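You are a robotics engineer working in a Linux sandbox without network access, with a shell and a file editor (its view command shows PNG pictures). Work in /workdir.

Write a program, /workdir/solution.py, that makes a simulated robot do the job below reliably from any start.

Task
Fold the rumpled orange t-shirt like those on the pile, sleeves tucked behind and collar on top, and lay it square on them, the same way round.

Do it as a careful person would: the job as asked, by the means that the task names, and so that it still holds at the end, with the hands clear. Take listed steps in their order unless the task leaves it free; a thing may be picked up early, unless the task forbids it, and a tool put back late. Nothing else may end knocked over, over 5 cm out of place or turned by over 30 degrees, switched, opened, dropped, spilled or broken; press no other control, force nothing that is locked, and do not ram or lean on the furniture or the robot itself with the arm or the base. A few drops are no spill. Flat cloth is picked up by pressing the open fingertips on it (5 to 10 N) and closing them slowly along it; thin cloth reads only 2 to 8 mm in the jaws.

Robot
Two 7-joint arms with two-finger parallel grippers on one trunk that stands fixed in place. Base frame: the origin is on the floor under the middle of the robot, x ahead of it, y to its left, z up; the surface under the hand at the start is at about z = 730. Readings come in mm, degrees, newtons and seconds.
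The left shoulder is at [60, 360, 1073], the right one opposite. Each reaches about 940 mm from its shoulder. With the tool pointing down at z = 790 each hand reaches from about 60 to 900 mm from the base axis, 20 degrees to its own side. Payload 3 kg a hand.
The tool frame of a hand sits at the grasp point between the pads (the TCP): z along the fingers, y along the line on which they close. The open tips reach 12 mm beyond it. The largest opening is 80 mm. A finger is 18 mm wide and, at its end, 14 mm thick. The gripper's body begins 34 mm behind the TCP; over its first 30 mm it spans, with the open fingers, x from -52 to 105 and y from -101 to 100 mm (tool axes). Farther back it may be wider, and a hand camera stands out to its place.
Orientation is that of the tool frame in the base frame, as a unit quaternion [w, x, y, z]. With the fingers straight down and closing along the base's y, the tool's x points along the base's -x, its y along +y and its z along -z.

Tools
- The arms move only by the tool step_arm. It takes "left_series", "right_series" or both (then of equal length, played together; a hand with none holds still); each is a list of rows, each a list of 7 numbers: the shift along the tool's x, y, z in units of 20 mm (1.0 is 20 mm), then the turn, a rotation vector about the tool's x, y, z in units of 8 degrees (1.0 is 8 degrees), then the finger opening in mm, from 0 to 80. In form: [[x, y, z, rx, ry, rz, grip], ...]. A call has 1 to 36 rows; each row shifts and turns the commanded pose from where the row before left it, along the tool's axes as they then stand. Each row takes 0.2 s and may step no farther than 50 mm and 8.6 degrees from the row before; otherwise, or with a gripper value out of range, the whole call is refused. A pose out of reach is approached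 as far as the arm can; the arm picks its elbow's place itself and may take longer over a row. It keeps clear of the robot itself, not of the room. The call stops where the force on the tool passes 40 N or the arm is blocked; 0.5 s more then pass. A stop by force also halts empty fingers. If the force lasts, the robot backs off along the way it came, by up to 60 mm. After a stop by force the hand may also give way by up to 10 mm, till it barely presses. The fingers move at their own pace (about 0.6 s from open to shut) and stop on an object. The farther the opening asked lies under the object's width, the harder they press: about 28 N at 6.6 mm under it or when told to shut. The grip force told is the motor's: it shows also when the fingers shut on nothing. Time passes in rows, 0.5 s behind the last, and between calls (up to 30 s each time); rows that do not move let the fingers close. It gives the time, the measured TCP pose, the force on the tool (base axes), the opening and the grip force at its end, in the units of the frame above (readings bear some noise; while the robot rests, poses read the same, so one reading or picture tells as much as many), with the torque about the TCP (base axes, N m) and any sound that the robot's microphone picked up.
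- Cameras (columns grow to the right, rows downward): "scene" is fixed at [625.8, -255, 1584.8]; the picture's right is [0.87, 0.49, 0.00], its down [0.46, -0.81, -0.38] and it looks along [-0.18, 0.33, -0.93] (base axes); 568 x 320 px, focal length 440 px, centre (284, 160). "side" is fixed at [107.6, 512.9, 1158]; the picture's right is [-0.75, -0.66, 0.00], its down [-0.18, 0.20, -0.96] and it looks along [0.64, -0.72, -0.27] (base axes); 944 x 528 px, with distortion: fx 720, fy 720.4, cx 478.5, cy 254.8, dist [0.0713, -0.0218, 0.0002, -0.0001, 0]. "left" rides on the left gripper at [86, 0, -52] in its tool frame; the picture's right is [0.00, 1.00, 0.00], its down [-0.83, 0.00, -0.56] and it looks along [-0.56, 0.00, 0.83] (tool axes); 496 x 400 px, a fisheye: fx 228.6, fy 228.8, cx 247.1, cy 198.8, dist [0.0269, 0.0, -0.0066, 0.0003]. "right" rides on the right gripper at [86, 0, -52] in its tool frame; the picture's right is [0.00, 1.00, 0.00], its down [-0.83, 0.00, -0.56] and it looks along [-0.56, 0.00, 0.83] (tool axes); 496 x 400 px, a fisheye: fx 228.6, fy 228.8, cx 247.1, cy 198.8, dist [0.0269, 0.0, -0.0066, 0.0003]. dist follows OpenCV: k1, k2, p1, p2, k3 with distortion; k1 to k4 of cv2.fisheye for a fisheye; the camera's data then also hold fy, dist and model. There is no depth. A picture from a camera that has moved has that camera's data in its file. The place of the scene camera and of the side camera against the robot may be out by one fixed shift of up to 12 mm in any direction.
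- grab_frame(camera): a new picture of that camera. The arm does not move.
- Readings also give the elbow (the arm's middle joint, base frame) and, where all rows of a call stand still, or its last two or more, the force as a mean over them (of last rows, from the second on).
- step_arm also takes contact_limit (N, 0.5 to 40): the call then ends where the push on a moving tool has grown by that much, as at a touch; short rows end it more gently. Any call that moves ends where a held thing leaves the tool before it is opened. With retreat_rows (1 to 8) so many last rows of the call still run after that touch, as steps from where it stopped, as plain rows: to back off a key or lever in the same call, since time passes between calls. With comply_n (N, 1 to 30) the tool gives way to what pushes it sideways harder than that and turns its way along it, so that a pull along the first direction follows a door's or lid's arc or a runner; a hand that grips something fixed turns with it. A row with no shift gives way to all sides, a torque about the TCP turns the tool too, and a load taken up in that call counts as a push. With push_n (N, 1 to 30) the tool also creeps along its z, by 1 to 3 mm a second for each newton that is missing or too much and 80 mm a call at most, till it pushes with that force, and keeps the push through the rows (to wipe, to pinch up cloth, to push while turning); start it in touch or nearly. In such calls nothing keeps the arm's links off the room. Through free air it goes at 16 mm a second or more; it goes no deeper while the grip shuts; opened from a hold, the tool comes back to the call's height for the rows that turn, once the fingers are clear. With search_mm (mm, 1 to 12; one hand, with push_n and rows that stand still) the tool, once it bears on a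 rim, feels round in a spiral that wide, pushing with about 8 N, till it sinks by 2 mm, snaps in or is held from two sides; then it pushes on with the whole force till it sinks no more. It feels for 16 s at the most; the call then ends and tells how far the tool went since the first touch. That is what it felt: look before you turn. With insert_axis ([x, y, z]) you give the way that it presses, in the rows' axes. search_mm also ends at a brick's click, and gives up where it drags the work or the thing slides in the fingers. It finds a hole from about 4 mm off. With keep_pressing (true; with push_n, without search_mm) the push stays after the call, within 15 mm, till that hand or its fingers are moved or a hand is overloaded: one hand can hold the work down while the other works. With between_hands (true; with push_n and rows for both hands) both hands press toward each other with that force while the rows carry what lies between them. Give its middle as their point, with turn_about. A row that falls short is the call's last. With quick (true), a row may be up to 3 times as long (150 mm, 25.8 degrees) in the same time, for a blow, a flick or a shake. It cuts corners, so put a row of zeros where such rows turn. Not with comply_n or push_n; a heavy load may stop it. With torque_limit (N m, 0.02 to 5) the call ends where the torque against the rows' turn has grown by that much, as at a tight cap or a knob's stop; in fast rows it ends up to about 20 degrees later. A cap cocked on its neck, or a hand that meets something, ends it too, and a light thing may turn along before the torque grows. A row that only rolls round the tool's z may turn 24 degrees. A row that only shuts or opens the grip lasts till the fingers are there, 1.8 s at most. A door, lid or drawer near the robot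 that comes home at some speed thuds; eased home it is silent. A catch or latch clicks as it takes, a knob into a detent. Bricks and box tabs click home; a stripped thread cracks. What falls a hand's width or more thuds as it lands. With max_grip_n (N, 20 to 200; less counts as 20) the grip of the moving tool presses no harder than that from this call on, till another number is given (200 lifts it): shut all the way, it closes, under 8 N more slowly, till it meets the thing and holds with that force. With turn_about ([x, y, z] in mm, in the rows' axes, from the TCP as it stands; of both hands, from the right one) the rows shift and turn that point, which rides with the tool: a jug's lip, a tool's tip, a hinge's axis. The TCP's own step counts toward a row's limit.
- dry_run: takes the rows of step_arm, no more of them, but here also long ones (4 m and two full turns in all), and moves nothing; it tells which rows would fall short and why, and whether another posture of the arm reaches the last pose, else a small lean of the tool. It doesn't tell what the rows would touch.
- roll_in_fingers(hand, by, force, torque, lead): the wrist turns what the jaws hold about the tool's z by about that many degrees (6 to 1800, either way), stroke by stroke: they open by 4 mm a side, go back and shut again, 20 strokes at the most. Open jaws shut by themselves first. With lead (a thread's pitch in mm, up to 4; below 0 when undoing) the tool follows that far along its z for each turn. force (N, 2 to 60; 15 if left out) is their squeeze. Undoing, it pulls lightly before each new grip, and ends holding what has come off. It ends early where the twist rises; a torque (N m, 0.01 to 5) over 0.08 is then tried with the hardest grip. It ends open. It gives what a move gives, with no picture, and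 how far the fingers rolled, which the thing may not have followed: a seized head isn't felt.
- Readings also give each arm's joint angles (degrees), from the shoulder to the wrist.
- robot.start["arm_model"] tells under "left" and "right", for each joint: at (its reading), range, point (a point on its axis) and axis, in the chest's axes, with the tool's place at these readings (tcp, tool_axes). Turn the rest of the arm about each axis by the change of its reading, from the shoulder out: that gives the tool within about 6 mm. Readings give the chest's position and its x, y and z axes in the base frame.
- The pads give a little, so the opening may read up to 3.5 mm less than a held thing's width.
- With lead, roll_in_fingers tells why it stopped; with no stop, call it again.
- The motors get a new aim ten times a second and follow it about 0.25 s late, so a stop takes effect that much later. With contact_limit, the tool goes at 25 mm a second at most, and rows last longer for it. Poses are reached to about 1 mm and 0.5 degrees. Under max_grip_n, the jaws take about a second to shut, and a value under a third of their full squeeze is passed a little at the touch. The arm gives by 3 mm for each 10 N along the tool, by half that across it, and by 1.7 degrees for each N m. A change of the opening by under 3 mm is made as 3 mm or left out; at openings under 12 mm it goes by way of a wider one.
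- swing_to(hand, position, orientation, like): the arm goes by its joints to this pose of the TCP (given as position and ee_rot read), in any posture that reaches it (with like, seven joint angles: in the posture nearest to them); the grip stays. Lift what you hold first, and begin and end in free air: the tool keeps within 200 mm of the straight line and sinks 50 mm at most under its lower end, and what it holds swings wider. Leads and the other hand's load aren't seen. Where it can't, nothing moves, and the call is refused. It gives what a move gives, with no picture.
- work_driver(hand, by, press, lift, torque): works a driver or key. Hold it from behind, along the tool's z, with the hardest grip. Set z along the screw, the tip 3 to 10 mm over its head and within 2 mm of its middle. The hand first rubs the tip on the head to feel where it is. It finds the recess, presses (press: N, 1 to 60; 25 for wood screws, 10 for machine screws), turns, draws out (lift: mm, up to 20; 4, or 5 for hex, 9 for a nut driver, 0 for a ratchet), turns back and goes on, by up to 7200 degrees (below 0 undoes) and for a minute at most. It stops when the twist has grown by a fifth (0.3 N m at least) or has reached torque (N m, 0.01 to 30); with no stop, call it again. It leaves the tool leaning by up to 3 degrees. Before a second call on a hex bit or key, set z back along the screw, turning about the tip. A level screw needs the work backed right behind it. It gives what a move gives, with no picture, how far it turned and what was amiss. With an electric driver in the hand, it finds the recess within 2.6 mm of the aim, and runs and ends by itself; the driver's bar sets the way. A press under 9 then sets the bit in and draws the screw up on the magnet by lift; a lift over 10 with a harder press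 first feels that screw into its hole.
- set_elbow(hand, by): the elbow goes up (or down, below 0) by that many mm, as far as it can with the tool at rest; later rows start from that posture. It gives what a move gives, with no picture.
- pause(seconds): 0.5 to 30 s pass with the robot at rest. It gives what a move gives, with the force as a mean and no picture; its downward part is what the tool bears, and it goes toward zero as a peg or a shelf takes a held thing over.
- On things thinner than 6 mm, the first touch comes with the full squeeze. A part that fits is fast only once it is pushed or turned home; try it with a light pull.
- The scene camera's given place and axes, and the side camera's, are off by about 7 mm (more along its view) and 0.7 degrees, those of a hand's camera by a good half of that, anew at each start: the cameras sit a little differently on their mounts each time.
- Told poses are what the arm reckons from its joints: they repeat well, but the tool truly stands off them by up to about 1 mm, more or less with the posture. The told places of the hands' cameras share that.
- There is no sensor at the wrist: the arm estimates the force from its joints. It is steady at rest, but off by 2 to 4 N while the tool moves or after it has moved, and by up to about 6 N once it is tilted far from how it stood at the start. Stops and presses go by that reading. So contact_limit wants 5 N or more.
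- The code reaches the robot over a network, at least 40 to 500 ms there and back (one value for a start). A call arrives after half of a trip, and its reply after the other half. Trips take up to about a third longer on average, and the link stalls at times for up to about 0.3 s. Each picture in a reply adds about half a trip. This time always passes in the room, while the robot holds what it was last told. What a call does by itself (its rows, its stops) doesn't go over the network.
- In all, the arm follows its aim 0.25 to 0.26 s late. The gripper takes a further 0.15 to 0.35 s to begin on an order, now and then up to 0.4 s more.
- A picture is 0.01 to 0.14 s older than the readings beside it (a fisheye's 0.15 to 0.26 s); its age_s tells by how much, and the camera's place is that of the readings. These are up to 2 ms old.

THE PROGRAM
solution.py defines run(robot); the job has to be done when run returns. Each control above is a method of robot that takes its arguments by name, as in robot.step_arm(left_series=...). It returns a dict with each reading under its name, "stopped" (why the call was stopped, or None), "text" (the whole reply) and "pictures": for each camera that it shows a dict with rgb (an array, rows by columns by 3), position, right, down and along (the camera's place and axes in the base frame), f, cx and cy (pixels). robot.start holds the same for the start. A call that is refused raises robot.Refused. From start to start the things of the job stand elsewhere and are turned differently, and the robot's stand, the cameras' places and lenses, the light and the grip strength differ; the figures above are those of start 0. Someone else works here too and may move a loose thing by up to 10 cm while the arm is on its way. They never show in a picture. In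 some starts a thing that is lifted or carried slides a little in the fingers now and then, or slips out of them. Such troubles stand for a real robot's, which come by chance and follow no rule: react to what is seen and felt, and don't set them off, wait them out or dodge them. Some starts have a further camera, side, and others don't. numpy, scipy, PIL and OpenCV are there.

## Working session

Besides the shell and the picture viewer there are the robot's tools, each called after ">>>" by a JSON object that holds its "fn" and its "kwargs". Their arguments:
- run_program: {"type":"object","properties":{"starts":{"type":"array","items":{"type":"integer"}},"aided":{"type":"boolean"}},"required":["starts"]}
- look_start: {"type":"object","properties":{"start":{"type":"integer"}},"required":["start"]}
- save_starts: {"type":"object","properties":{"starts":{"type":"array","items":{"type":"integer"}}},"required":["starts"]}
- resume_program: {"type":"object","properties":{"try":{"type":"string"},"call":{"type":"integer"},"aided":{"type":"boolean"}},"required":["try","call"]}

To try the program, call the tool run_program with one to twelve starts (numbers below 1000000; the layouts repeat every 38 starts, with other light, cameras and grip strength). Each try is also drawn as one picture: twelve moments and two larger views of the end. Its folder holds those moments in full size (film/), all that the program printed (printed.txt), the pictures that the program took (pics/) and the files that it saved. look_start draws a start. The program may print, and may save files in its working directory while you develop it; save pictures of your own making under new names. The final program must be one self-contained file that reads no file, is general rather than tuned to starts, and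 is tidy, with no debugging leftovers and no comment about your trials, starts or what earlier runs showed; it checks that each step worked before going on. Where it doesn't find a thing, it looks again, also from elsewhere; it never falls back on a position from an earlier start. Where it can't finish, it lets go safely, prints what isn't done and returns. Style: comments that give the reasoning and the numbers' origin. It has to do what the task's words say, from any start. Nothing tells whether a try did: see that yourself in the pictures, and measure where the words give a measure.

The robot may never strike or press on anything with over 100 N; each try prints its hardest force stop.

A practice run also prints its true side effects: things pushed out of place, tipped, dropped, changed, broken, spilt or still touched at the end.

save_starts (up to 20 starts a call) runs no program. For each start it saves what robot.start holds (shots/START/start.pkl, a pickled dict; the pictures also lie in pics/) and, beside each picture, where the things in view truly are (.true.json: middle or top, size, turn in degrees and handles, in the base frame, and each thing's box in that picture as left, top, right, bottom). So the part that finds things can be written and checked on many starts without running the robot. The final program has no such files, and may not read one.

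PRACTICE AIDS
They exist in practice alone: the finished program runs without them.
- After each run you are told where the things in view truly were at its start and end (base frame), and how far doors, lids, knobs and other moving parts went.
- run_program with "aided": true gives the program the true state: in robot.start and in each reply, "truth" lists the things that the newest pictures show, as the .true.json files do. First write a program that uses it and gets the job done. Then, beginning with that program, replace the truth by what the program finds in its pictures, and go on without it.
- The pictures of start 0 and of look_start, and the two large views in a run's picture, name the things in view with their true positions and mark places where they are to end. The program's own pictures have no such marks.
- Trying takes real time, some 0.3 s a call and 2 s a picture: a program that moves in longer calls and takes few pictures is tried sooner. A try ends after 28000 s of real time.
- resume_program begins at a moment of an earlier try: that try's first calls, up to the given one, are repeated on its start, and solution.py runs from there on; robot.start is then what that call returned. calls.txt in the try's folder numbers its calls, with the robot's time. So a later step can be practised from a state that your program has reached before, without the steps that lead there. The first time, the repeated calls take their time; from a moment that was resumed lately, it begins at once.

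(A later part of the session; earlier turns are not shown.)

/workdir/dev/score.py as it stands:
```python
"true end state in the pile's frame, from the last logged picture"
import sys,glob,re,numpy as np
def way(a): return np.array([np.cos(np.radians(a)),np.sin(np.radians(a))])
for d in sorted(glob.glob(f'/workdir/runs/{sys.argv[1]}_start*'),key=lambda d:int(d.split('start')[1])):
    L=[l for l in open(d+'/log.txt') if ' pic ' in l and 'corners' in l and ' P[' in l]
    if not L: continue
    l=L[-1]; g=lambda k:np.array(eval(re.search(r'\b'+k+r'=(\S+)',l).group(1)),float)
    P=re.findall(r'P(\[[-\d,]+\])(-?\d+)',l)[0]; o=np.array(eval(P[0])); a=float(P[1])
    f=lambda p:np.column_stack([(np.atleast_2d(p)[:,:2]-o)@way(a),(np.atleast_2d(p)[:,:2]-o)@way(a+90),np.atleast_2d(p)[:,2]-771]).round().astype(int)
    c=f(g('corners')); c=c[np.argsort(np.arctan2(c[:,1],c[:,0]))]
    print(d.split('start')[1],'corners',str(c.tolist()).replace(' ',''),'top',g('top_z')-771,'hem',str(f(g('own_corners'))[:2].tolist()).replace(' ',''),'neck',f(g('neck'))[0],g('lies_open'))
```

View /workdir/view/a.jpg

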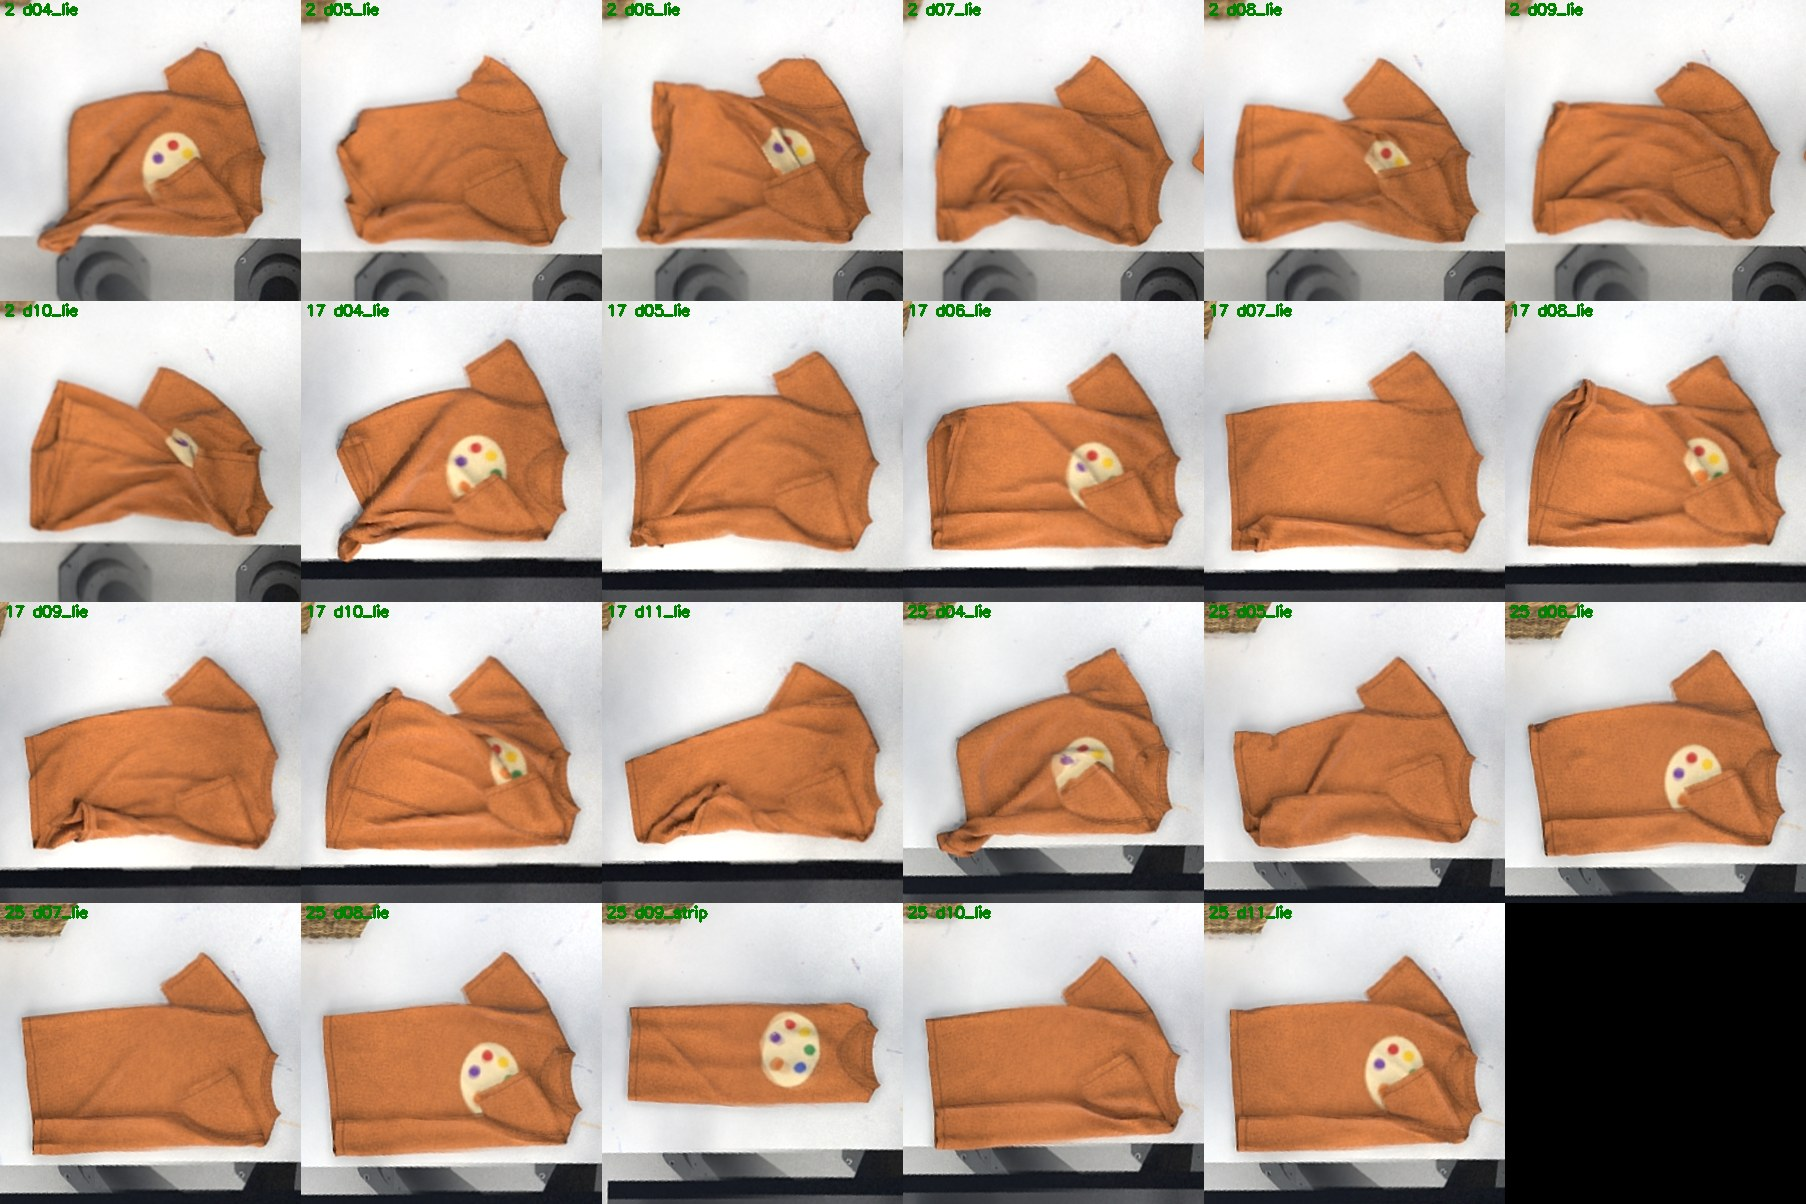

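```bash
cd /workdir && python3 dev/score.py 018; python3 dev/sheet.py 018 1,7,21,28 'strip|end.pkl' 6 270 0.55; for n in 7 28; do grep -B8 -A3 "shove trouble" runs/018_start$n/log.txt | grep -v pic| cut -c1-230; done; ls runs/018_start{1,7,21,28}/s*.jpg | tr '\n' ' '
```

```text
1 corners [[-116,-98,14],[105,-111,44],[105,113,0],[-109,87,19]] top 48.0 hem [[122,76,4],[115,-96,10]] neck [114 -29   6] 0.29
2 corners [[-202,578,-37],[-96,260,-40],[-477,493,-36],[-280,101,-25]] top -5.0 hem [[-346,560,-39],[-304,526,-24]] neck [-187  147  -39] 0.61
7 corners [[-112,-97,8],[119,-112,-5],[109,116,18],[-102,94,7]] top 41.0 hem [[118,93,-8],[119,-112,-5]] neck [114 -54   9] 0.3
17 corners [[206,201,-32],[231,654,-30],[83,682,-30],[-68,264,-35]] top 1.0 hem [[113,611,-34],[135,620,-39]] neck [ 40 216 -39] 0.61
21 corners [[-114,-90,22],[88,-116,9],[98,126,-10],[-113,97,5]] top 39.0 hem [[117,100,-3],[111,-74,11]] neck [110 -13   5] 0.3
25 corners [[-34,356,-38],[-199,589,-39],[-472,501,-39],[-254,112,-28]] top -6.0 hem [[-276,589,-39],[-342,532,-18]] neck [-163  148  -39] 0.69
26 corners [[157,548,-39],[7,179,-36],[-100,711,-30],[-148,225,-28]] top 6.0 hem [[157,548,-39],[-100,711,-30]] neck [-40 267 -39] 0.49
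28 corners [[-104,-103,12],[84,-168,-11],[112,104,10],[-112,91,14]] top 34.0 hem [[113,96,2],[93,-107,-24]] neck [121  -2   4] 0.33
shove 180 112 right 0 [ 388. -186.  747.]
#115 [1210s t=247.8] step 17  | r [388,-186,930] F[0,-1,0] w79.6 q[-7,-25,45,166,-3,24,70] 
#116 [1212s t=249.6] swin 0 {'hand': 'right'} | r [387,-186,930] F[0,-2,0] w79.6 q[22,-19,9,165,-33,28,90] 
#117 dry every row is in reach
PERFORM shove 35 {(0.0,): inf}
#118 [1216s t=253.7] step 6  | r [387,-186,805] F[-1,-1,-2] w79.6 q[-58,-46,117,156,84,20,14] 
#119 [1218s t=255.5] step 6  | r [388,-186,747] F[0,-4,0] w79.6 q[-68,-54,129,149,100,20,3] 
#120 [1247s t=258.3] step 13  | r [478,-241,748] F[1,-1,-1] w79.6 q[-82,-62,124,141,100,27,-8] stopped in row 12 (right hand): the force on the tool passed its limit at 40 N (the readings are from after the stop); the commanded po
shove trouble a move fell short: stopped in row 12 (right hand): the force on the tool passed its limit at 40 N (the readings are from after the stop); the commanded pose is now the measured one
#121 [1250s t=259.9] step 5  | r [466,-232,930] F[-1,-2,-1] w79.6 q[-54,-54,87,153,64,40,12] 
#122 [1253s t=264.2] step 18  | r [622,-347,1071] F[1,-2,-2] w79.6 q[-96,-22,97,115,1,63,-90] 
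#123 [1257s t=268.3] swin 0 {'hand': 'right'} | r [621,-347,1070] F[1,-1,-1] w79.6 q[14,4,-7,114,-21,66,-74] 
route 190 [(-90, 120)]
shove -90 120 right 0 [ 366. -350.  747.]
#105 [1271s t=225.7] step 5  | r [366,-350,932] F[-1,2,1] w80.0 q[20,-31,-23,170,-18,40,-63] 
#106 dry every row is in reach
PERFORM shove 35 {(0.0,): inf}
#107 [1273s t=227.6] step 6  | r [366,-350,805] F[-1,1,0] w80.0 q[32,3,-27,171,10,8,-82] 
#108 [1274s t=229.4] step 6  | r [367,-349,746] F[0,3,0] w80.0 q[0,21,13,164,48,-6,-113] 
#109 [1277s t=231.6] step 14  | r [380,-285,747] F[1,0,-1] w80.0 q[20,21,4,160,48,-2,-102] stopped in row 8 (right hand): the force on the tool passed its limit at 40 N (the readings are from after the stop); the commanded pose is
shove trouble a move fell short: stopped in row 8 (right hand): the force on the tool passed its limit at 40 N (the readings are from after the stop); the commanded pose is now the measured one
#110 [1279s t=233.5] step 5  | r [377,-300,930] F[0,1,-2] w80.0 q[36,-29,-31,168,-23,39,-51] 
#111 [1281s t=236.1] step 6  | r [424,-116,1070] F[0,1,0] w80.0 q[50,-11,-10,130,-17,75,-42] 
runs/018_start1/s27_carry_scene.jpg runs/018_start1/s27_carry_side.jpg runs/018_start1/s29_end_scene.jpg runs/018_start1/s29_end_side.jpg runs/018_start1/s31_end_scene.jpg runs/018_start1/s31_end_side.jpg runs/018_start21/s15_carry_scene.jpg runs/018_start21/s15_carry_side.jpg runs/018_start21/s17_end_scene.jpg runs/018_start21/s17_end_side.jpg runs/018_start21/s19_end_scene.jpg runs/018_start21/s19_end_side.jpg runs/018_start28/s11_carry_scene.jpg runs/018_start28/s11_carry_side.jpg runs/018_start28/s13_end_scene.jpg runs/018_start28/s13_end_side.jpg runs/018_start28/s15_end_scene.jpg runs/018_start28/s15_end_side.jpg runs/018_start7/s09_carry_scene.jpg runs/018_start7/s09_carry_side.jpg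 runs/018_start7/s11_end_scene.jpg runs/018_start7/s11_end_side.jpg runs/018_start7/s13_end_scene.jpg runs/018_start7/s13_end_side.jpg 
```

View /workdir/view/a.jpg

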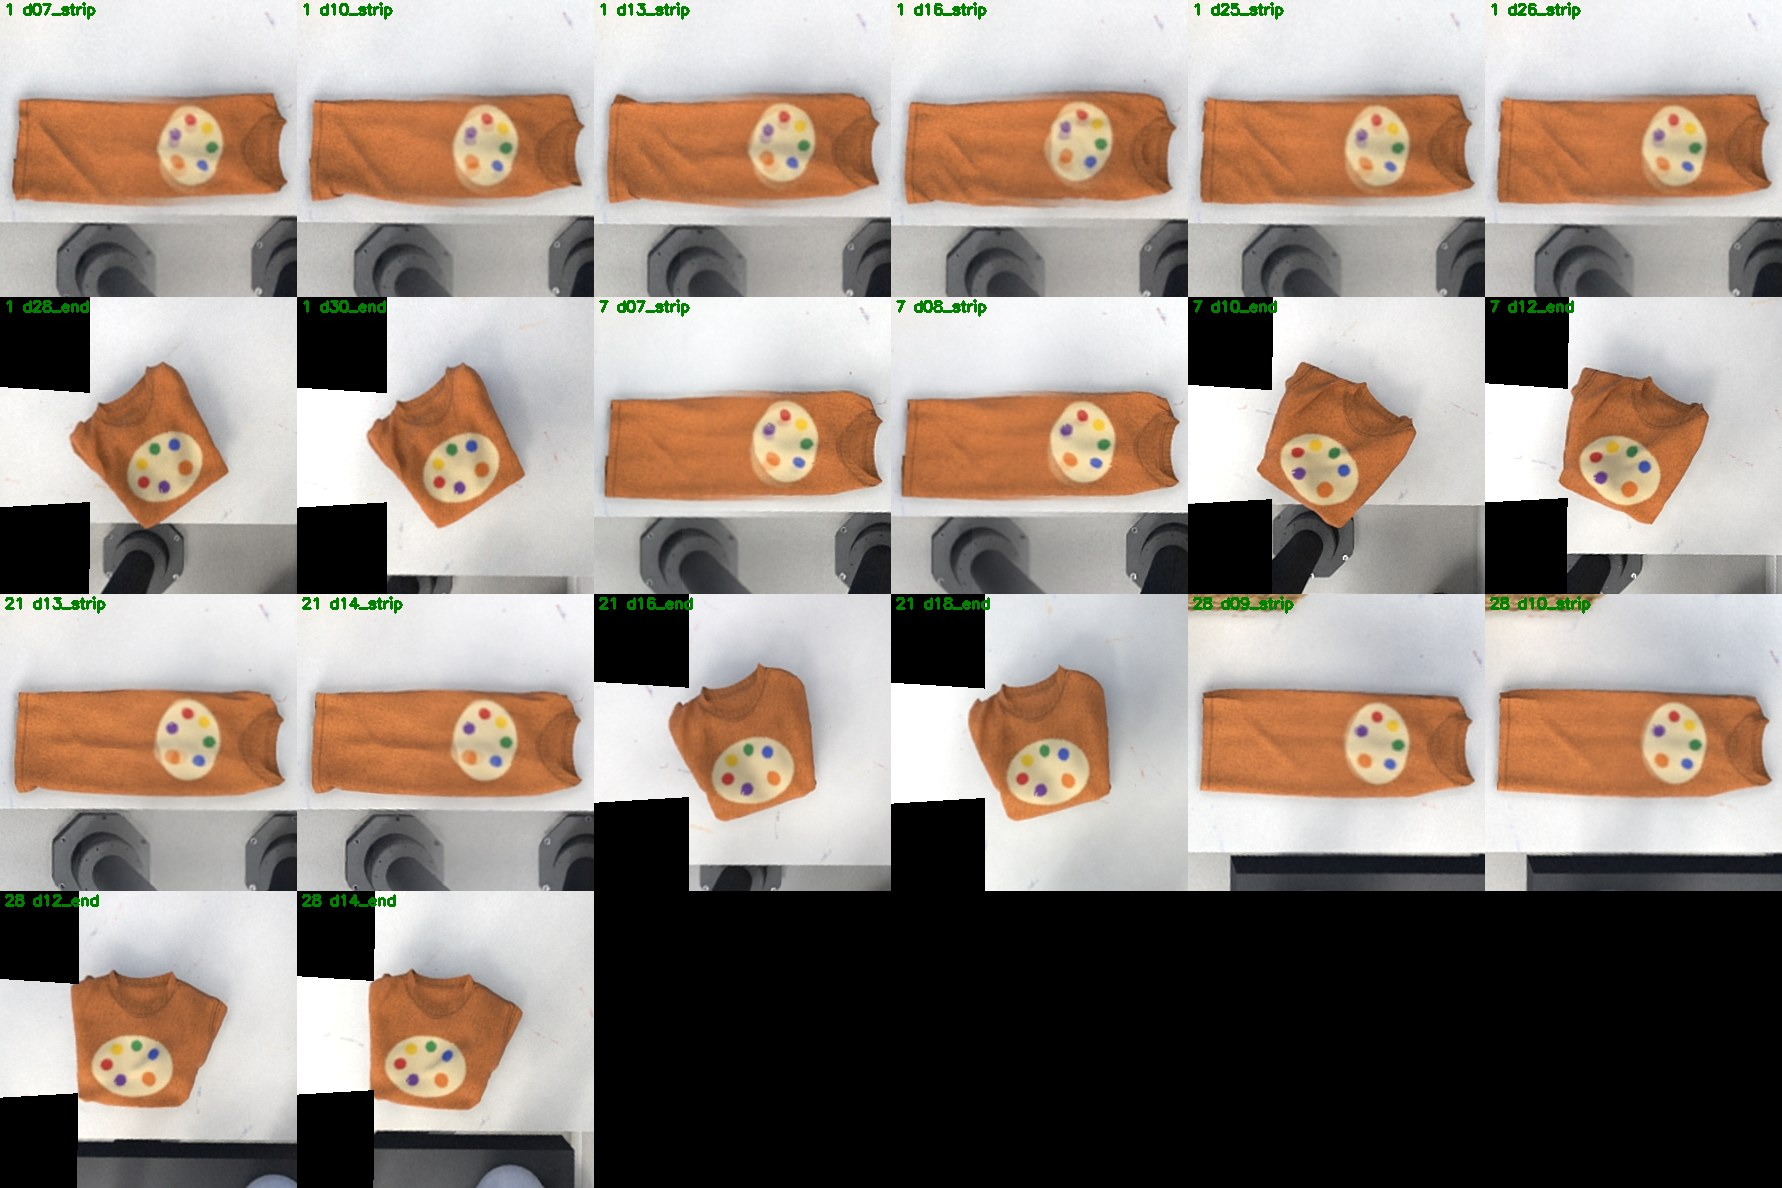

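```bash
cd /workdir && wc -l src/*.py && cat src/a_motion.py && cat src/z_dev.py && cat dev/build.sh
```

```text
  272 src/a_motion.py
   78 src/b2_shape.py
  138 src/b3_finding.py
  138 src/b_vision.py
  501 src/c_job.py
   55 src/z_dev.py
 1182 total
import contextlib
import itertools
import re

import cv2
import numpy as np
from scipy.spatial import cKDTree
from scipy.spatial.transform import Rotation, Slerp

TABLE = 730.0
HANDS = ("left", "right")
OUT = {"left": 1.0, "right": -1.0}      # sign of y on a hand's own side
SHOULDER = {h: np.array([60.0, 360.0 * OUT[h], 1073.0]) for h in HANDS}
DOWN = np.diag([-1.0, 1.0, -1.0])       # fingers down, closing along y
TIP = 12.0                              # the fingertips reach this far past the TCP


class Trouble(Exception):
    """A step did not come out as planned; the table has to be looked at anew."""


def other(hand):
    return "right" if hand == "left" else "left"


def unit(v):
    v = np.asarray(v, float)
    return v / max(np.linalg.norm(v), 1e-9)


def heading(v):
    return float(np.degrees(np.arctan2(v[1], v[0])))


def way(degrees):
    return np.array([np.cos(np.radians(degrees)), np.sin(np.radians(degrees))])


def wrap(degrees, middle=0.0, period=360.0):
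    return (degrees - middle + period / 2) % period - period / 2 + middle


# ---------------------------------------------------------------- moving

def spare_reach(hand, position, finger_axis):
    """How much farther (mm) the wrist could go. From the arm model: the wrist centre lies
    207 mm behind the TCP and 88 mm off the tool's axis, and at most 719 mm from the shoulder."""
    to_shoulder = SHOULDER[hand] - (position - 207.0 * finger_axis)
    along = np.sum(to_shoulder * finger_axis, -1)
    across = np.sqrt(np.maximum(np.sum(to_shoulder ** 2, -1) - along ** 2, 0.0))
    return 719.0 - np.hypot(along, across - 88.0)


def attitude(yaw, pitch, roll):
    """Tool axes. At yaw 0 the hand's camera is on the robot's side and looks ahead;
    a positive pitch swings the fingers ahead, a positive roll to the hand's left."""
    angles = np.stack([yaw, -np.asarray(pitch), roll], -1)
    return Rotation.from_euler("ZYX", angles, degrees=True).as_matrix() @ DOWN


def ease_of_reach(hand, position, finger_axis):
    """Zero where the wrist is neither stretched out nor folded up, else the mm that are missing.
    The elbow's range lets the wrist come no nearer to the shoulder than 212 mm."""
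    spare = spare_reach(hand, position, finger_axis)
    return np.minimum(spare - 8.0, 0.0) + np.minimum(719.0 - spare - 228.0, 0.0)


def leaned(hand, poses):
    """Tool axes for rows of poses, leaning to or from the shoulder as far as reach demands."""
    axes = attitude(poses[:, 3], poses[:, 4], poses[:, 5])
    out = poses[:, :3] - SHOULDER[hand]
    hinge = np.stack([out[:, 1], -out[:, 0], 0 * out[:, 0]], -1)
    hinge /= np.linalg.norm(hinge, axis=1, keepdims=True)
    z = axes[:, :, 2]
    hinge[spare_reach(hand, poses[:, :3], z) > 250] *= -1
    leans = np.radians(np.arange(0.0, 70.0, 0.5))[:, None, None]
    tried = (z * np.cos(leans) + np.cross(hinge, z) * np.sin(leans)
             + hinge * np.sum(hinge * z, -1, keepdims=True) * (1 - np.cos(leans)))
    best = np.argmax(ease_of_reach(hand, poses[:, :3], tried), 0)
    return Rotation.from_rotvec(hinge * leans[best, 0]).as_matrix() @ axes


def between(frames, places):
    """Poses at fractional places in a list of them; the fingers take each opening at once."""
    poses = np.stack([np.interp(places, np.arange(len(frames)), c) for c in frames.T], 1)
    poses[:, 6] = frames[np.ceil(places - 1e-6).astype(int), 6]
    return poses


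def level_pitch(hand, position, yaw, wanted=0.0):
    """The pitch nearest to the wanted one that brings a spot in reach with both fingertips level,
    and the mm of reach still missing. Beyond 22 degrees the hand's camera would touch the table."""
    pitches = np.array(sorted(np.arange(-35.0, 22.5), key=lambda p: abs(p - wanted)))
    ease = ease_of_reach(hand, np.asarray(position), attitude(yaw + 0 * pitches, pitches, 0 * pitches)[:, :, 2])
    return pitches[np.argmax(ease)], -ease.max()


def stance(hand, spot, yaw, surface=TABLE):
    """Place, yaw and pitch for a pinch. Leaning sideways lifts one fingertip off the cloth, so far
    out the hand rather turns a little. 20 mm of missing reach make a lean of about 7 degrees."""
    tried = []
    for turn in (0, 15, -15, 30, -30, 45, -45, 60, -60):
        pitch, missing = level_pitch(hand, [*spot, surface + TIP], yaw + turn)
        tried.append((max(missing, 20.0), abs(turn), yaw + turn, pitch))
    return (np.asarray(spot), *min(tried)[2:])


class Arms:
    """Both arms, steered by poses [x, y, z, yaw, pitch, roll, opening] in the base frame."""

    def __init__(self, robot):
        self.robot = robot
        self.now = robot.start
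        self.script = None              # while a list, moves are noted in it and not made
        self.aim = {}
        for h in HANDS:
            self.aim[h] = np.full(7, 0.0 if self.now[h + "_grasp_force"] > 10 else min(self.opening(h), 80.0))
            self._take_measured(h)

    def at(self, hand):
        return np.array(self.now[hand + "_position"], float)

    def axes(self, hand):
        w, x, y, z = self.now[hand + "_ee_rot"]
        return Rotation.from_quat([x, y, z, w]).as_matrix()

    def opening(self, hand):
        return float(self.now[hand + "_grip_width"])

    def holds(self, hand):
        """Shut on nothing the jaws read 0, on this cloth 2 to 8 mm."""
        return self.aim[hand][6] == 0 and self.opening(hand) > 1.2

    def picture(self, hand):
        return self.robot.grab_frame(camera=hand)["pictures"][hand]

    def _take_measured(self, hand):
        yaw, pitch, roll = Rotation.from_matrix(self.axes(hand) @ DOWN).as_euler("ZYX", degrees=True)
        self.aim[hand][:6] = [*self.at(hand), wrap(yaw, -60 * OUT[hand]), -pitch, roll]

    def _keyframes(self, hand, steps, count):
        """Each step is a dict that changes the pose, or some of xy, x, y, z, yaw, pitch, roll and grip."""
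        slots = {"pose": slice(0, 7), "xy": slice(0, 2), "x": 0, "y": 1, "z": 2, "yaw": 3, "pitch": 4, "roll": 5, "grip": 6}
        frames = [self.aim[hand].copy()]
        for step in list(steps) + [{}] * (count - len(steps)):
            frames.append(frames[-1].copy())
            for name, value in step.items():
                frames[-1][slots[name]] = value
        return np.array(frames)

    def move(self, steps, pace=45.0, ease=0, wait=0, **options):
        """Take the hands through their lists of steps, in time with each other. pace is in mm a
        row; ease spreads the start and the stop over that many rows, so that hanging cloth
        swings less; wait adds rows at rest."""
        count = max(len(s) for s in steps.values())
        frames = {h: self._keyframes(h, steps.get(h, []), count) for h in HANDS}
        if self.script is not None:
            self.script += [{h: frames[h][k + 1] for h in HANDS} for k in range(count)]
            self.aim = {h: frames[h][-1].copy() for h in HANDS}
            return
        grid = np.linspace(0, count, 60 * count + 1)
        dense, axes, cost = {}, {}, np.zeros(len(grid) - 1)
        for h in steps:
            dense[h] = between(frames[h], grid)
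            axes[h] = Rotation.from_matrix(leaned(h, dense[h]))
            shift = np.linalg.norm(np.diff(dense[h][:, :3], axis=0), axis=1)
            turn = np.degrees((axes[h][:-1].inv() * axes[h][1:]).magnitude())
            cost = np.maximum(cost, np.maximum(shift / pace, turn / 7.5))   # a row turns 8.6 at most
        done = np.concatenate([[0.0], np.cumsum(cost + 1e-6)])
        rows = max(int(np.ceil(done[-1] + ease - 0.01)), 1)
        k = np.arange(rows) + 0.5
        speed = np.minimum(1.0, np.minimum(k, rows - k) / ease) if ease else np.ones(rows)
        place = np.interp(np.cumsum(speed) / speed.sum() * done[-1], done, np.arange(len(grid)))
        place = np.concatenate([place, place[-1:].repeat(wait)])
        paths = {h: (between(frames[h], place / 60), Slerp(np.arange(len(grid)), axes[h])(place).as_matrix()) for h in steps}
        for first in range(0, len(place), 36):
            self._play({h: (p[first:first + 36], r[first:first + 36]) for h, (p, r) in paths.items()}, options)

    def rows(self, steps, **options):
        """Play the steps as they are, one to a row, and go on from the height where they end."""
        poses = {h: self._keyframes(h, steps[h], len(steps[h]))[1:] for h in steps}
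        self._play({h: (p, leaned(h, p)) for h, p in poses.items()}, options)
        for h in steps:
            self.aim[h][2] = self.at(h)[2]

    def _series(self, paths, longest=(49.5, 8.5)):
        """Rows, each in the tool's axes as the row before leaves them."""
        series = {}
        for h, (poses, axes) in paths.items():
            position, frame, rows = self.at(h), self.axes(h), []
            for pose, wanted in zip(poses, axes):
                shift = frame.T @ (pose[:3] - position)
                turn = np.degrees(Rotation.from_matrix(frame.T @ wanted).as_rotvec())
                shift *= min(1.0, longest[0] / max(np.linalg.norm(shift), 1e-9))
                turn *= min(1.0, longest[1] / max(np.linalg.norm(turn), 1e-9))
                rows.append([*(shift / 20).tolist(), *(turn / 8).tolist(), float(pose[6])])
                position = position + frame @ shift
                frame = frame @ Rotation.from_rotvec(turn, degrees=True).as_matrix()
            series[h + "_series"] = rows
        return series

    def _play(self, paths, options):
        self.now = self.robot.step_arm(**self._series(paths), **options)
        short = False
        for h, (poses, _) in paths.items():
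            self.aim[h] = poses[-1].copy()
            if np.linalg.norm(self.at(h) - poses[-1, :3]) > 12 or self.now["stopped"]:
                short = True
                self._take_measured(h)
        if short:
            raise Trouble("a move fell short: %s" % (self.now["stopped"] or "out of reach"))

    def swing(self, hand, pose, elbow):
        """Go by the joints to a pose in free air, with the elbow from upright (0) to turned out (1).
        Turned out, it keeps the forearms apart, and the wrist from lining up with the forearm."""
        inward = -OUT[hand] * heading(pose[:2] - SHOULDER[hand][:2])
        like = [inward - 60 * elbow, 55 * elbow, 75 * elbow, 125, -60 * elbow, 55, inward + OUT[hand] * pose[3] + 20 * elbow]
        x, y, z, w = Rotation.from_matrix(leaned(hand, pose[None])[0]).as_quat().tolist()
        try:
            self.now = self.robot.swing_to(hand=hand, position=pose[:3].tolist(), orientation=[w, x, y, z],
                                           like=[float(a) for a in like])
        except self.robot.Refused as refusal:
            log('swing refused', refusal)
            return False
        self.aim[hand][:6] = pose[:6]
        if np.linalg.norm(self.at(hand) - pose[:3]) > 12 or self.now["stopped"]:
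            self._take_measured(hand)
        return True

    def travel(self, goals, clear=TABLE + 200.0, upright=True):
        """Take empty hands up and over to poses in free air. An arm that has wound itself up goes
        by its joints instead, and so does one whose elbow has strayed from upright."""
        poses = {h: self._keyframes(h, [goals[h]], 1)[-1] for h in goals}
        try:
            self.move({h: [dict(z=max(self.aim[h][2], clear)), goals[h]] for h in goals})
        except Trouble:
            if "force" in str(self.now["stopped"]):
                raise
        for h in goals:
            if np.linalg.norm(self.at(h) - poses[h][:3]) > 12 or (upright and abs(self.now[h + "_joint angles"][2]) > 35):
                self.swing(h, poses[h], 0.0)
        if any(np.linalg.norm(self.at(h) - poses[h][:3]) > 12 for h in goals):
            self.move({h: [goals[h]] for h in goals})

    def perform(self, act, hands=HANDS, elbow=0.0):
        """Carry out the moves of act, whose first pose is in free air. An arm cannot change its
        posture while it holds cloth, so a dry run first picks elbows that get through all of them."""
        aim, self.script = {h: self.aim[h].copy() for h in HANDS}, []
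        try:
            act()
        finally:
            script, self.script, self.aim = self.script, None, aim
        frames = {h: np.array([s[h] for s in script]) for h in hands}
        self.travel({h: dict(pose=frames[h][0]) for h in hands}, upright=not elbow)
        places = np.linspace(0, len(script) - 1, 36 // (len(script) - 1) * (len(script) - 1) + 1)[1:]
        paths = {h: (between(frames[h], places), leaned(h, between(frames[h], places))) for h in hands}
        posture, got = dict.fromkeys(hands, 0.0), {}

        def adopt(elbows):
            for h, e in zip(hands, elbows):
                if posture[h] != e and self.swing(h, frames[h][0], e):
                    posture[h] = e

        for elbows in sorted(itertools.product((0.0, 0.5, 1.0), repeat=len(hands)), key=lambda e: np.abs(np.subtract(e, elbow)).sum()):
            adopt(elbows)
            text = self.robot.dry_run(**self._series(paths, (np.inf, np.inf)))["text"]
            got[elbows] = min([int(row) for row in re.findall(r"row (\d+):", text)], default=np.inf)
            if got[elbows] == np.inf:
                break
        adopt(max(got, key=got.get))
        log('PERFORM', act.__qualname__.split('.')[1], len(places), got)
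        act()

# DEV
import time as _time, pickle as _pickle, os as _os, traceback as _tb
_STARTS={'[592.8, 198.4, 1058.6]': 0, '[514.4, 235.2, 1042.1]': 1, '[429.2, 320.9, 1070.9]': 2, '[593.8, 146.2, 1058.7]': 3, '[605.8, 155.3, 1085.8]': 4, '[603.1, 122.6, 1071.9]': 5, '[407.8, -46.7, 1083.3]': 6, '[640.3, 276.7, 1090.0]': 7, '[603.7, 276.4, 1009.8]': 8, '[515.4, 243.8, 1014.1]': 9, '[536.8, 280.1, 995.9]': 10, '[529.8, 281.0, 1090.2]': 11, '[408.7, 37.9, 1090.3]': 12, '[482.7, 48.1, 1039.8]': 13, '[657.0, 116.0, 1085.8]': 14, '[587.3, 182.0, 1079.2]': 15, '[520.4, 96.4, 1094.5]': 16, '[580.0, 249.8, 1060.4]': 17, '[407.6, 47.4, 1056.2]': 18, '[648.6, 177.1, 1030.0]': 19, '[652.1, 178.7, 1081.7]': 20, '[520.4, 294.4, 1069.3]': 21, '[491.5, 219.6, 1036.4]': 22, '[545.7, 90.3, 1001.1]': 23, '[577.3, 173.0, 1096.2]': 24, '[547.9, 265.8, 1085.6]': 25, '[544.4, 225.6, 1058.1]': 26, '[664.5, 197.8, 1021.5]': 27, '[489.9, 257.4, 1068.9]': 28, '[679.6, 126.8, 1073.0]': 29, '[630.8, 204.4, 997.8]': 30, '[561.2, 165.0, 1013.3]': 31, '[551.9, 116.9, 1090.2]': 32, '[607.6, 211.7, 1002.3]': 33, '[606.2, 228.7, 993.7]': 34, '[616.6, 222.6, 1092.1]': 35, '[656.9, 184.3, 1058.1]': 36, '[577.7, 278.0, 1048.0]': 37}
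_S={'n':0,'shots':0,'robot':None}
_ORDER=[1,2,3,7,11,13,17,21,25,26,28,30]
def ATTEMPTS(): return 2
def V(n,every=1):
    k=_ORDER.index(_S['n']) if _S['n'] in _ORDER else _S['n']
    return k//every%n
def log(*a):
    with open('log.txt','a') as f: print(*a,file=f)
def _r(v): return np.round(np.array(v,float)).astype(int).tolist()
class _Log:
    def __init__(s,robot):
        s.r=robot; s.start=robot.start; s.Refused=robot.Refused; s.t0=_time.time(); s.n=0; s.last=None
    def __getattr__(s,name):
        def call(**k):
            rep=getattr(s.r,name)(**k); s.n+=1
            if name=='dry_run':
                log(f'#{s.n} dry',rep['text'].split(chr(10))[0][:200] if 'other arm' in rep['text'] else rep['text'][:300].replace(chr(10),' ')); return rep
            if name=='grab_frame':
                tr=[t for t in rep.get('truth') or [] if t['name']=='orange t-shirt']
                txt=' '.join(f"{a}={np.array(t[a]).tolist()}".replace('.0','').replace(' ','') for t in tr for a in t if a not in('name','box','centre'))
                txt+=' '+' '.join(f"P{_r(t['centre'][:2])}{round(t['yaw']+90)}".replace(' ','') for t in rep.get('truth') or [] if 'folded' in t['name'])
                if txt!=s.last: log(f"#{s.n} pic {k['camera']}",txt)
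                s.last=txt
                return rep
            n=len(k.get('left_series') or k.get('right_series') or [])
            extra=[l for l in rep['text'].split('\n') if 'reach' in l or 'sound' in l or 'heard' in l]
            log(f"#{s.n} [{_time.time()-s.t0:.0f}s t={rep['t']}] {name[:4]} {n}",{a:b for a,b in k.items() if a in('hand','push_n','contact_limit')} or '',
              *[f"| {h[0]} {_r(rep[h+'_position'])} F{_r(rep[h+'_wrist_force'])} w{rep[h+'_grip_width']} q{_r(rep[h+'_joint angles'])}".replace(', ',',') for h in HANDS if h+'_series' in k or k.get('hand')==h],rep['stopped'] or '',*extra)
            return rep
        return call
def dbg(tag,plan,points=(),polys=(),masks=()):
    _S['shots']+=1
    im=np.clip(plan.colour*200,0,255).astype(np.uint8)[:,:,::-1].copy()
    px=lambda p:np.round((np.asarray(p,float)[...,:2][...,::-1]-[PLAN_Y[0],PLAN_X[0]])/CELL).astype(np.int32)
    for m in masks: cv2.drawContours(im,cv2.findContours(m.astype(np.uint8),cv2.RETR_LIST,cv2.CHAIN_APPROX_NONE)[0],-1,(255,0,255),1)
    for p in polys: cv2.polylines(im,[px(p)],True,(0,160,0),1)
    for p in points: cv2.circle(im,tuple(px(p).tolist()),3,(255,0,0),-1)
    cv2.imwrite(f"d{_S['shots']:02d}_{tag}.png",im[::-1,::-1])
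    _pickle.dump(plan.cameras,open(f"d{_S['shots']:02d}_{tag}.pkl",'wb'))
def snap(tag):
    _S['shots']+=1; r=_S['robot']
    for cam in ('side','scene'):
        if cam in _S['cams'] and (cam=='side' or tag!='hang'):
            cv2.imwrite(f"s{_S['shots']:02d}_{tag}_{cam}.jpg",r.grab_frame(camera=cam)['pictures'][cam]['rgb'][:,:,::-1])
_run=run
def run(robot):
    _S['n']=_STARTS.get(str(robot.start['left_position']),0); _S['robot']=_Log(robot); _S['cams']=list(robot.start['pictures']) or ['side','scene']
    log('start',_S['n'],_os.getcwd())
    try: _run(_S['robot'])
    except Exception as e:
        log(_tb.format_exc()); print('EXC',repr(e)[:100])
cd /workdir; cat src/a_motion.py src/b_vision.py src/b2_shape.py src/b3_finding.py src/c_job.py src/z_dev.py $1 > solution.py; python3 -c "import runpy; runpy.run_path('solution.py'); print('ok')"; python3 -m pyflakes solution.py 2>/dev/null | head
```

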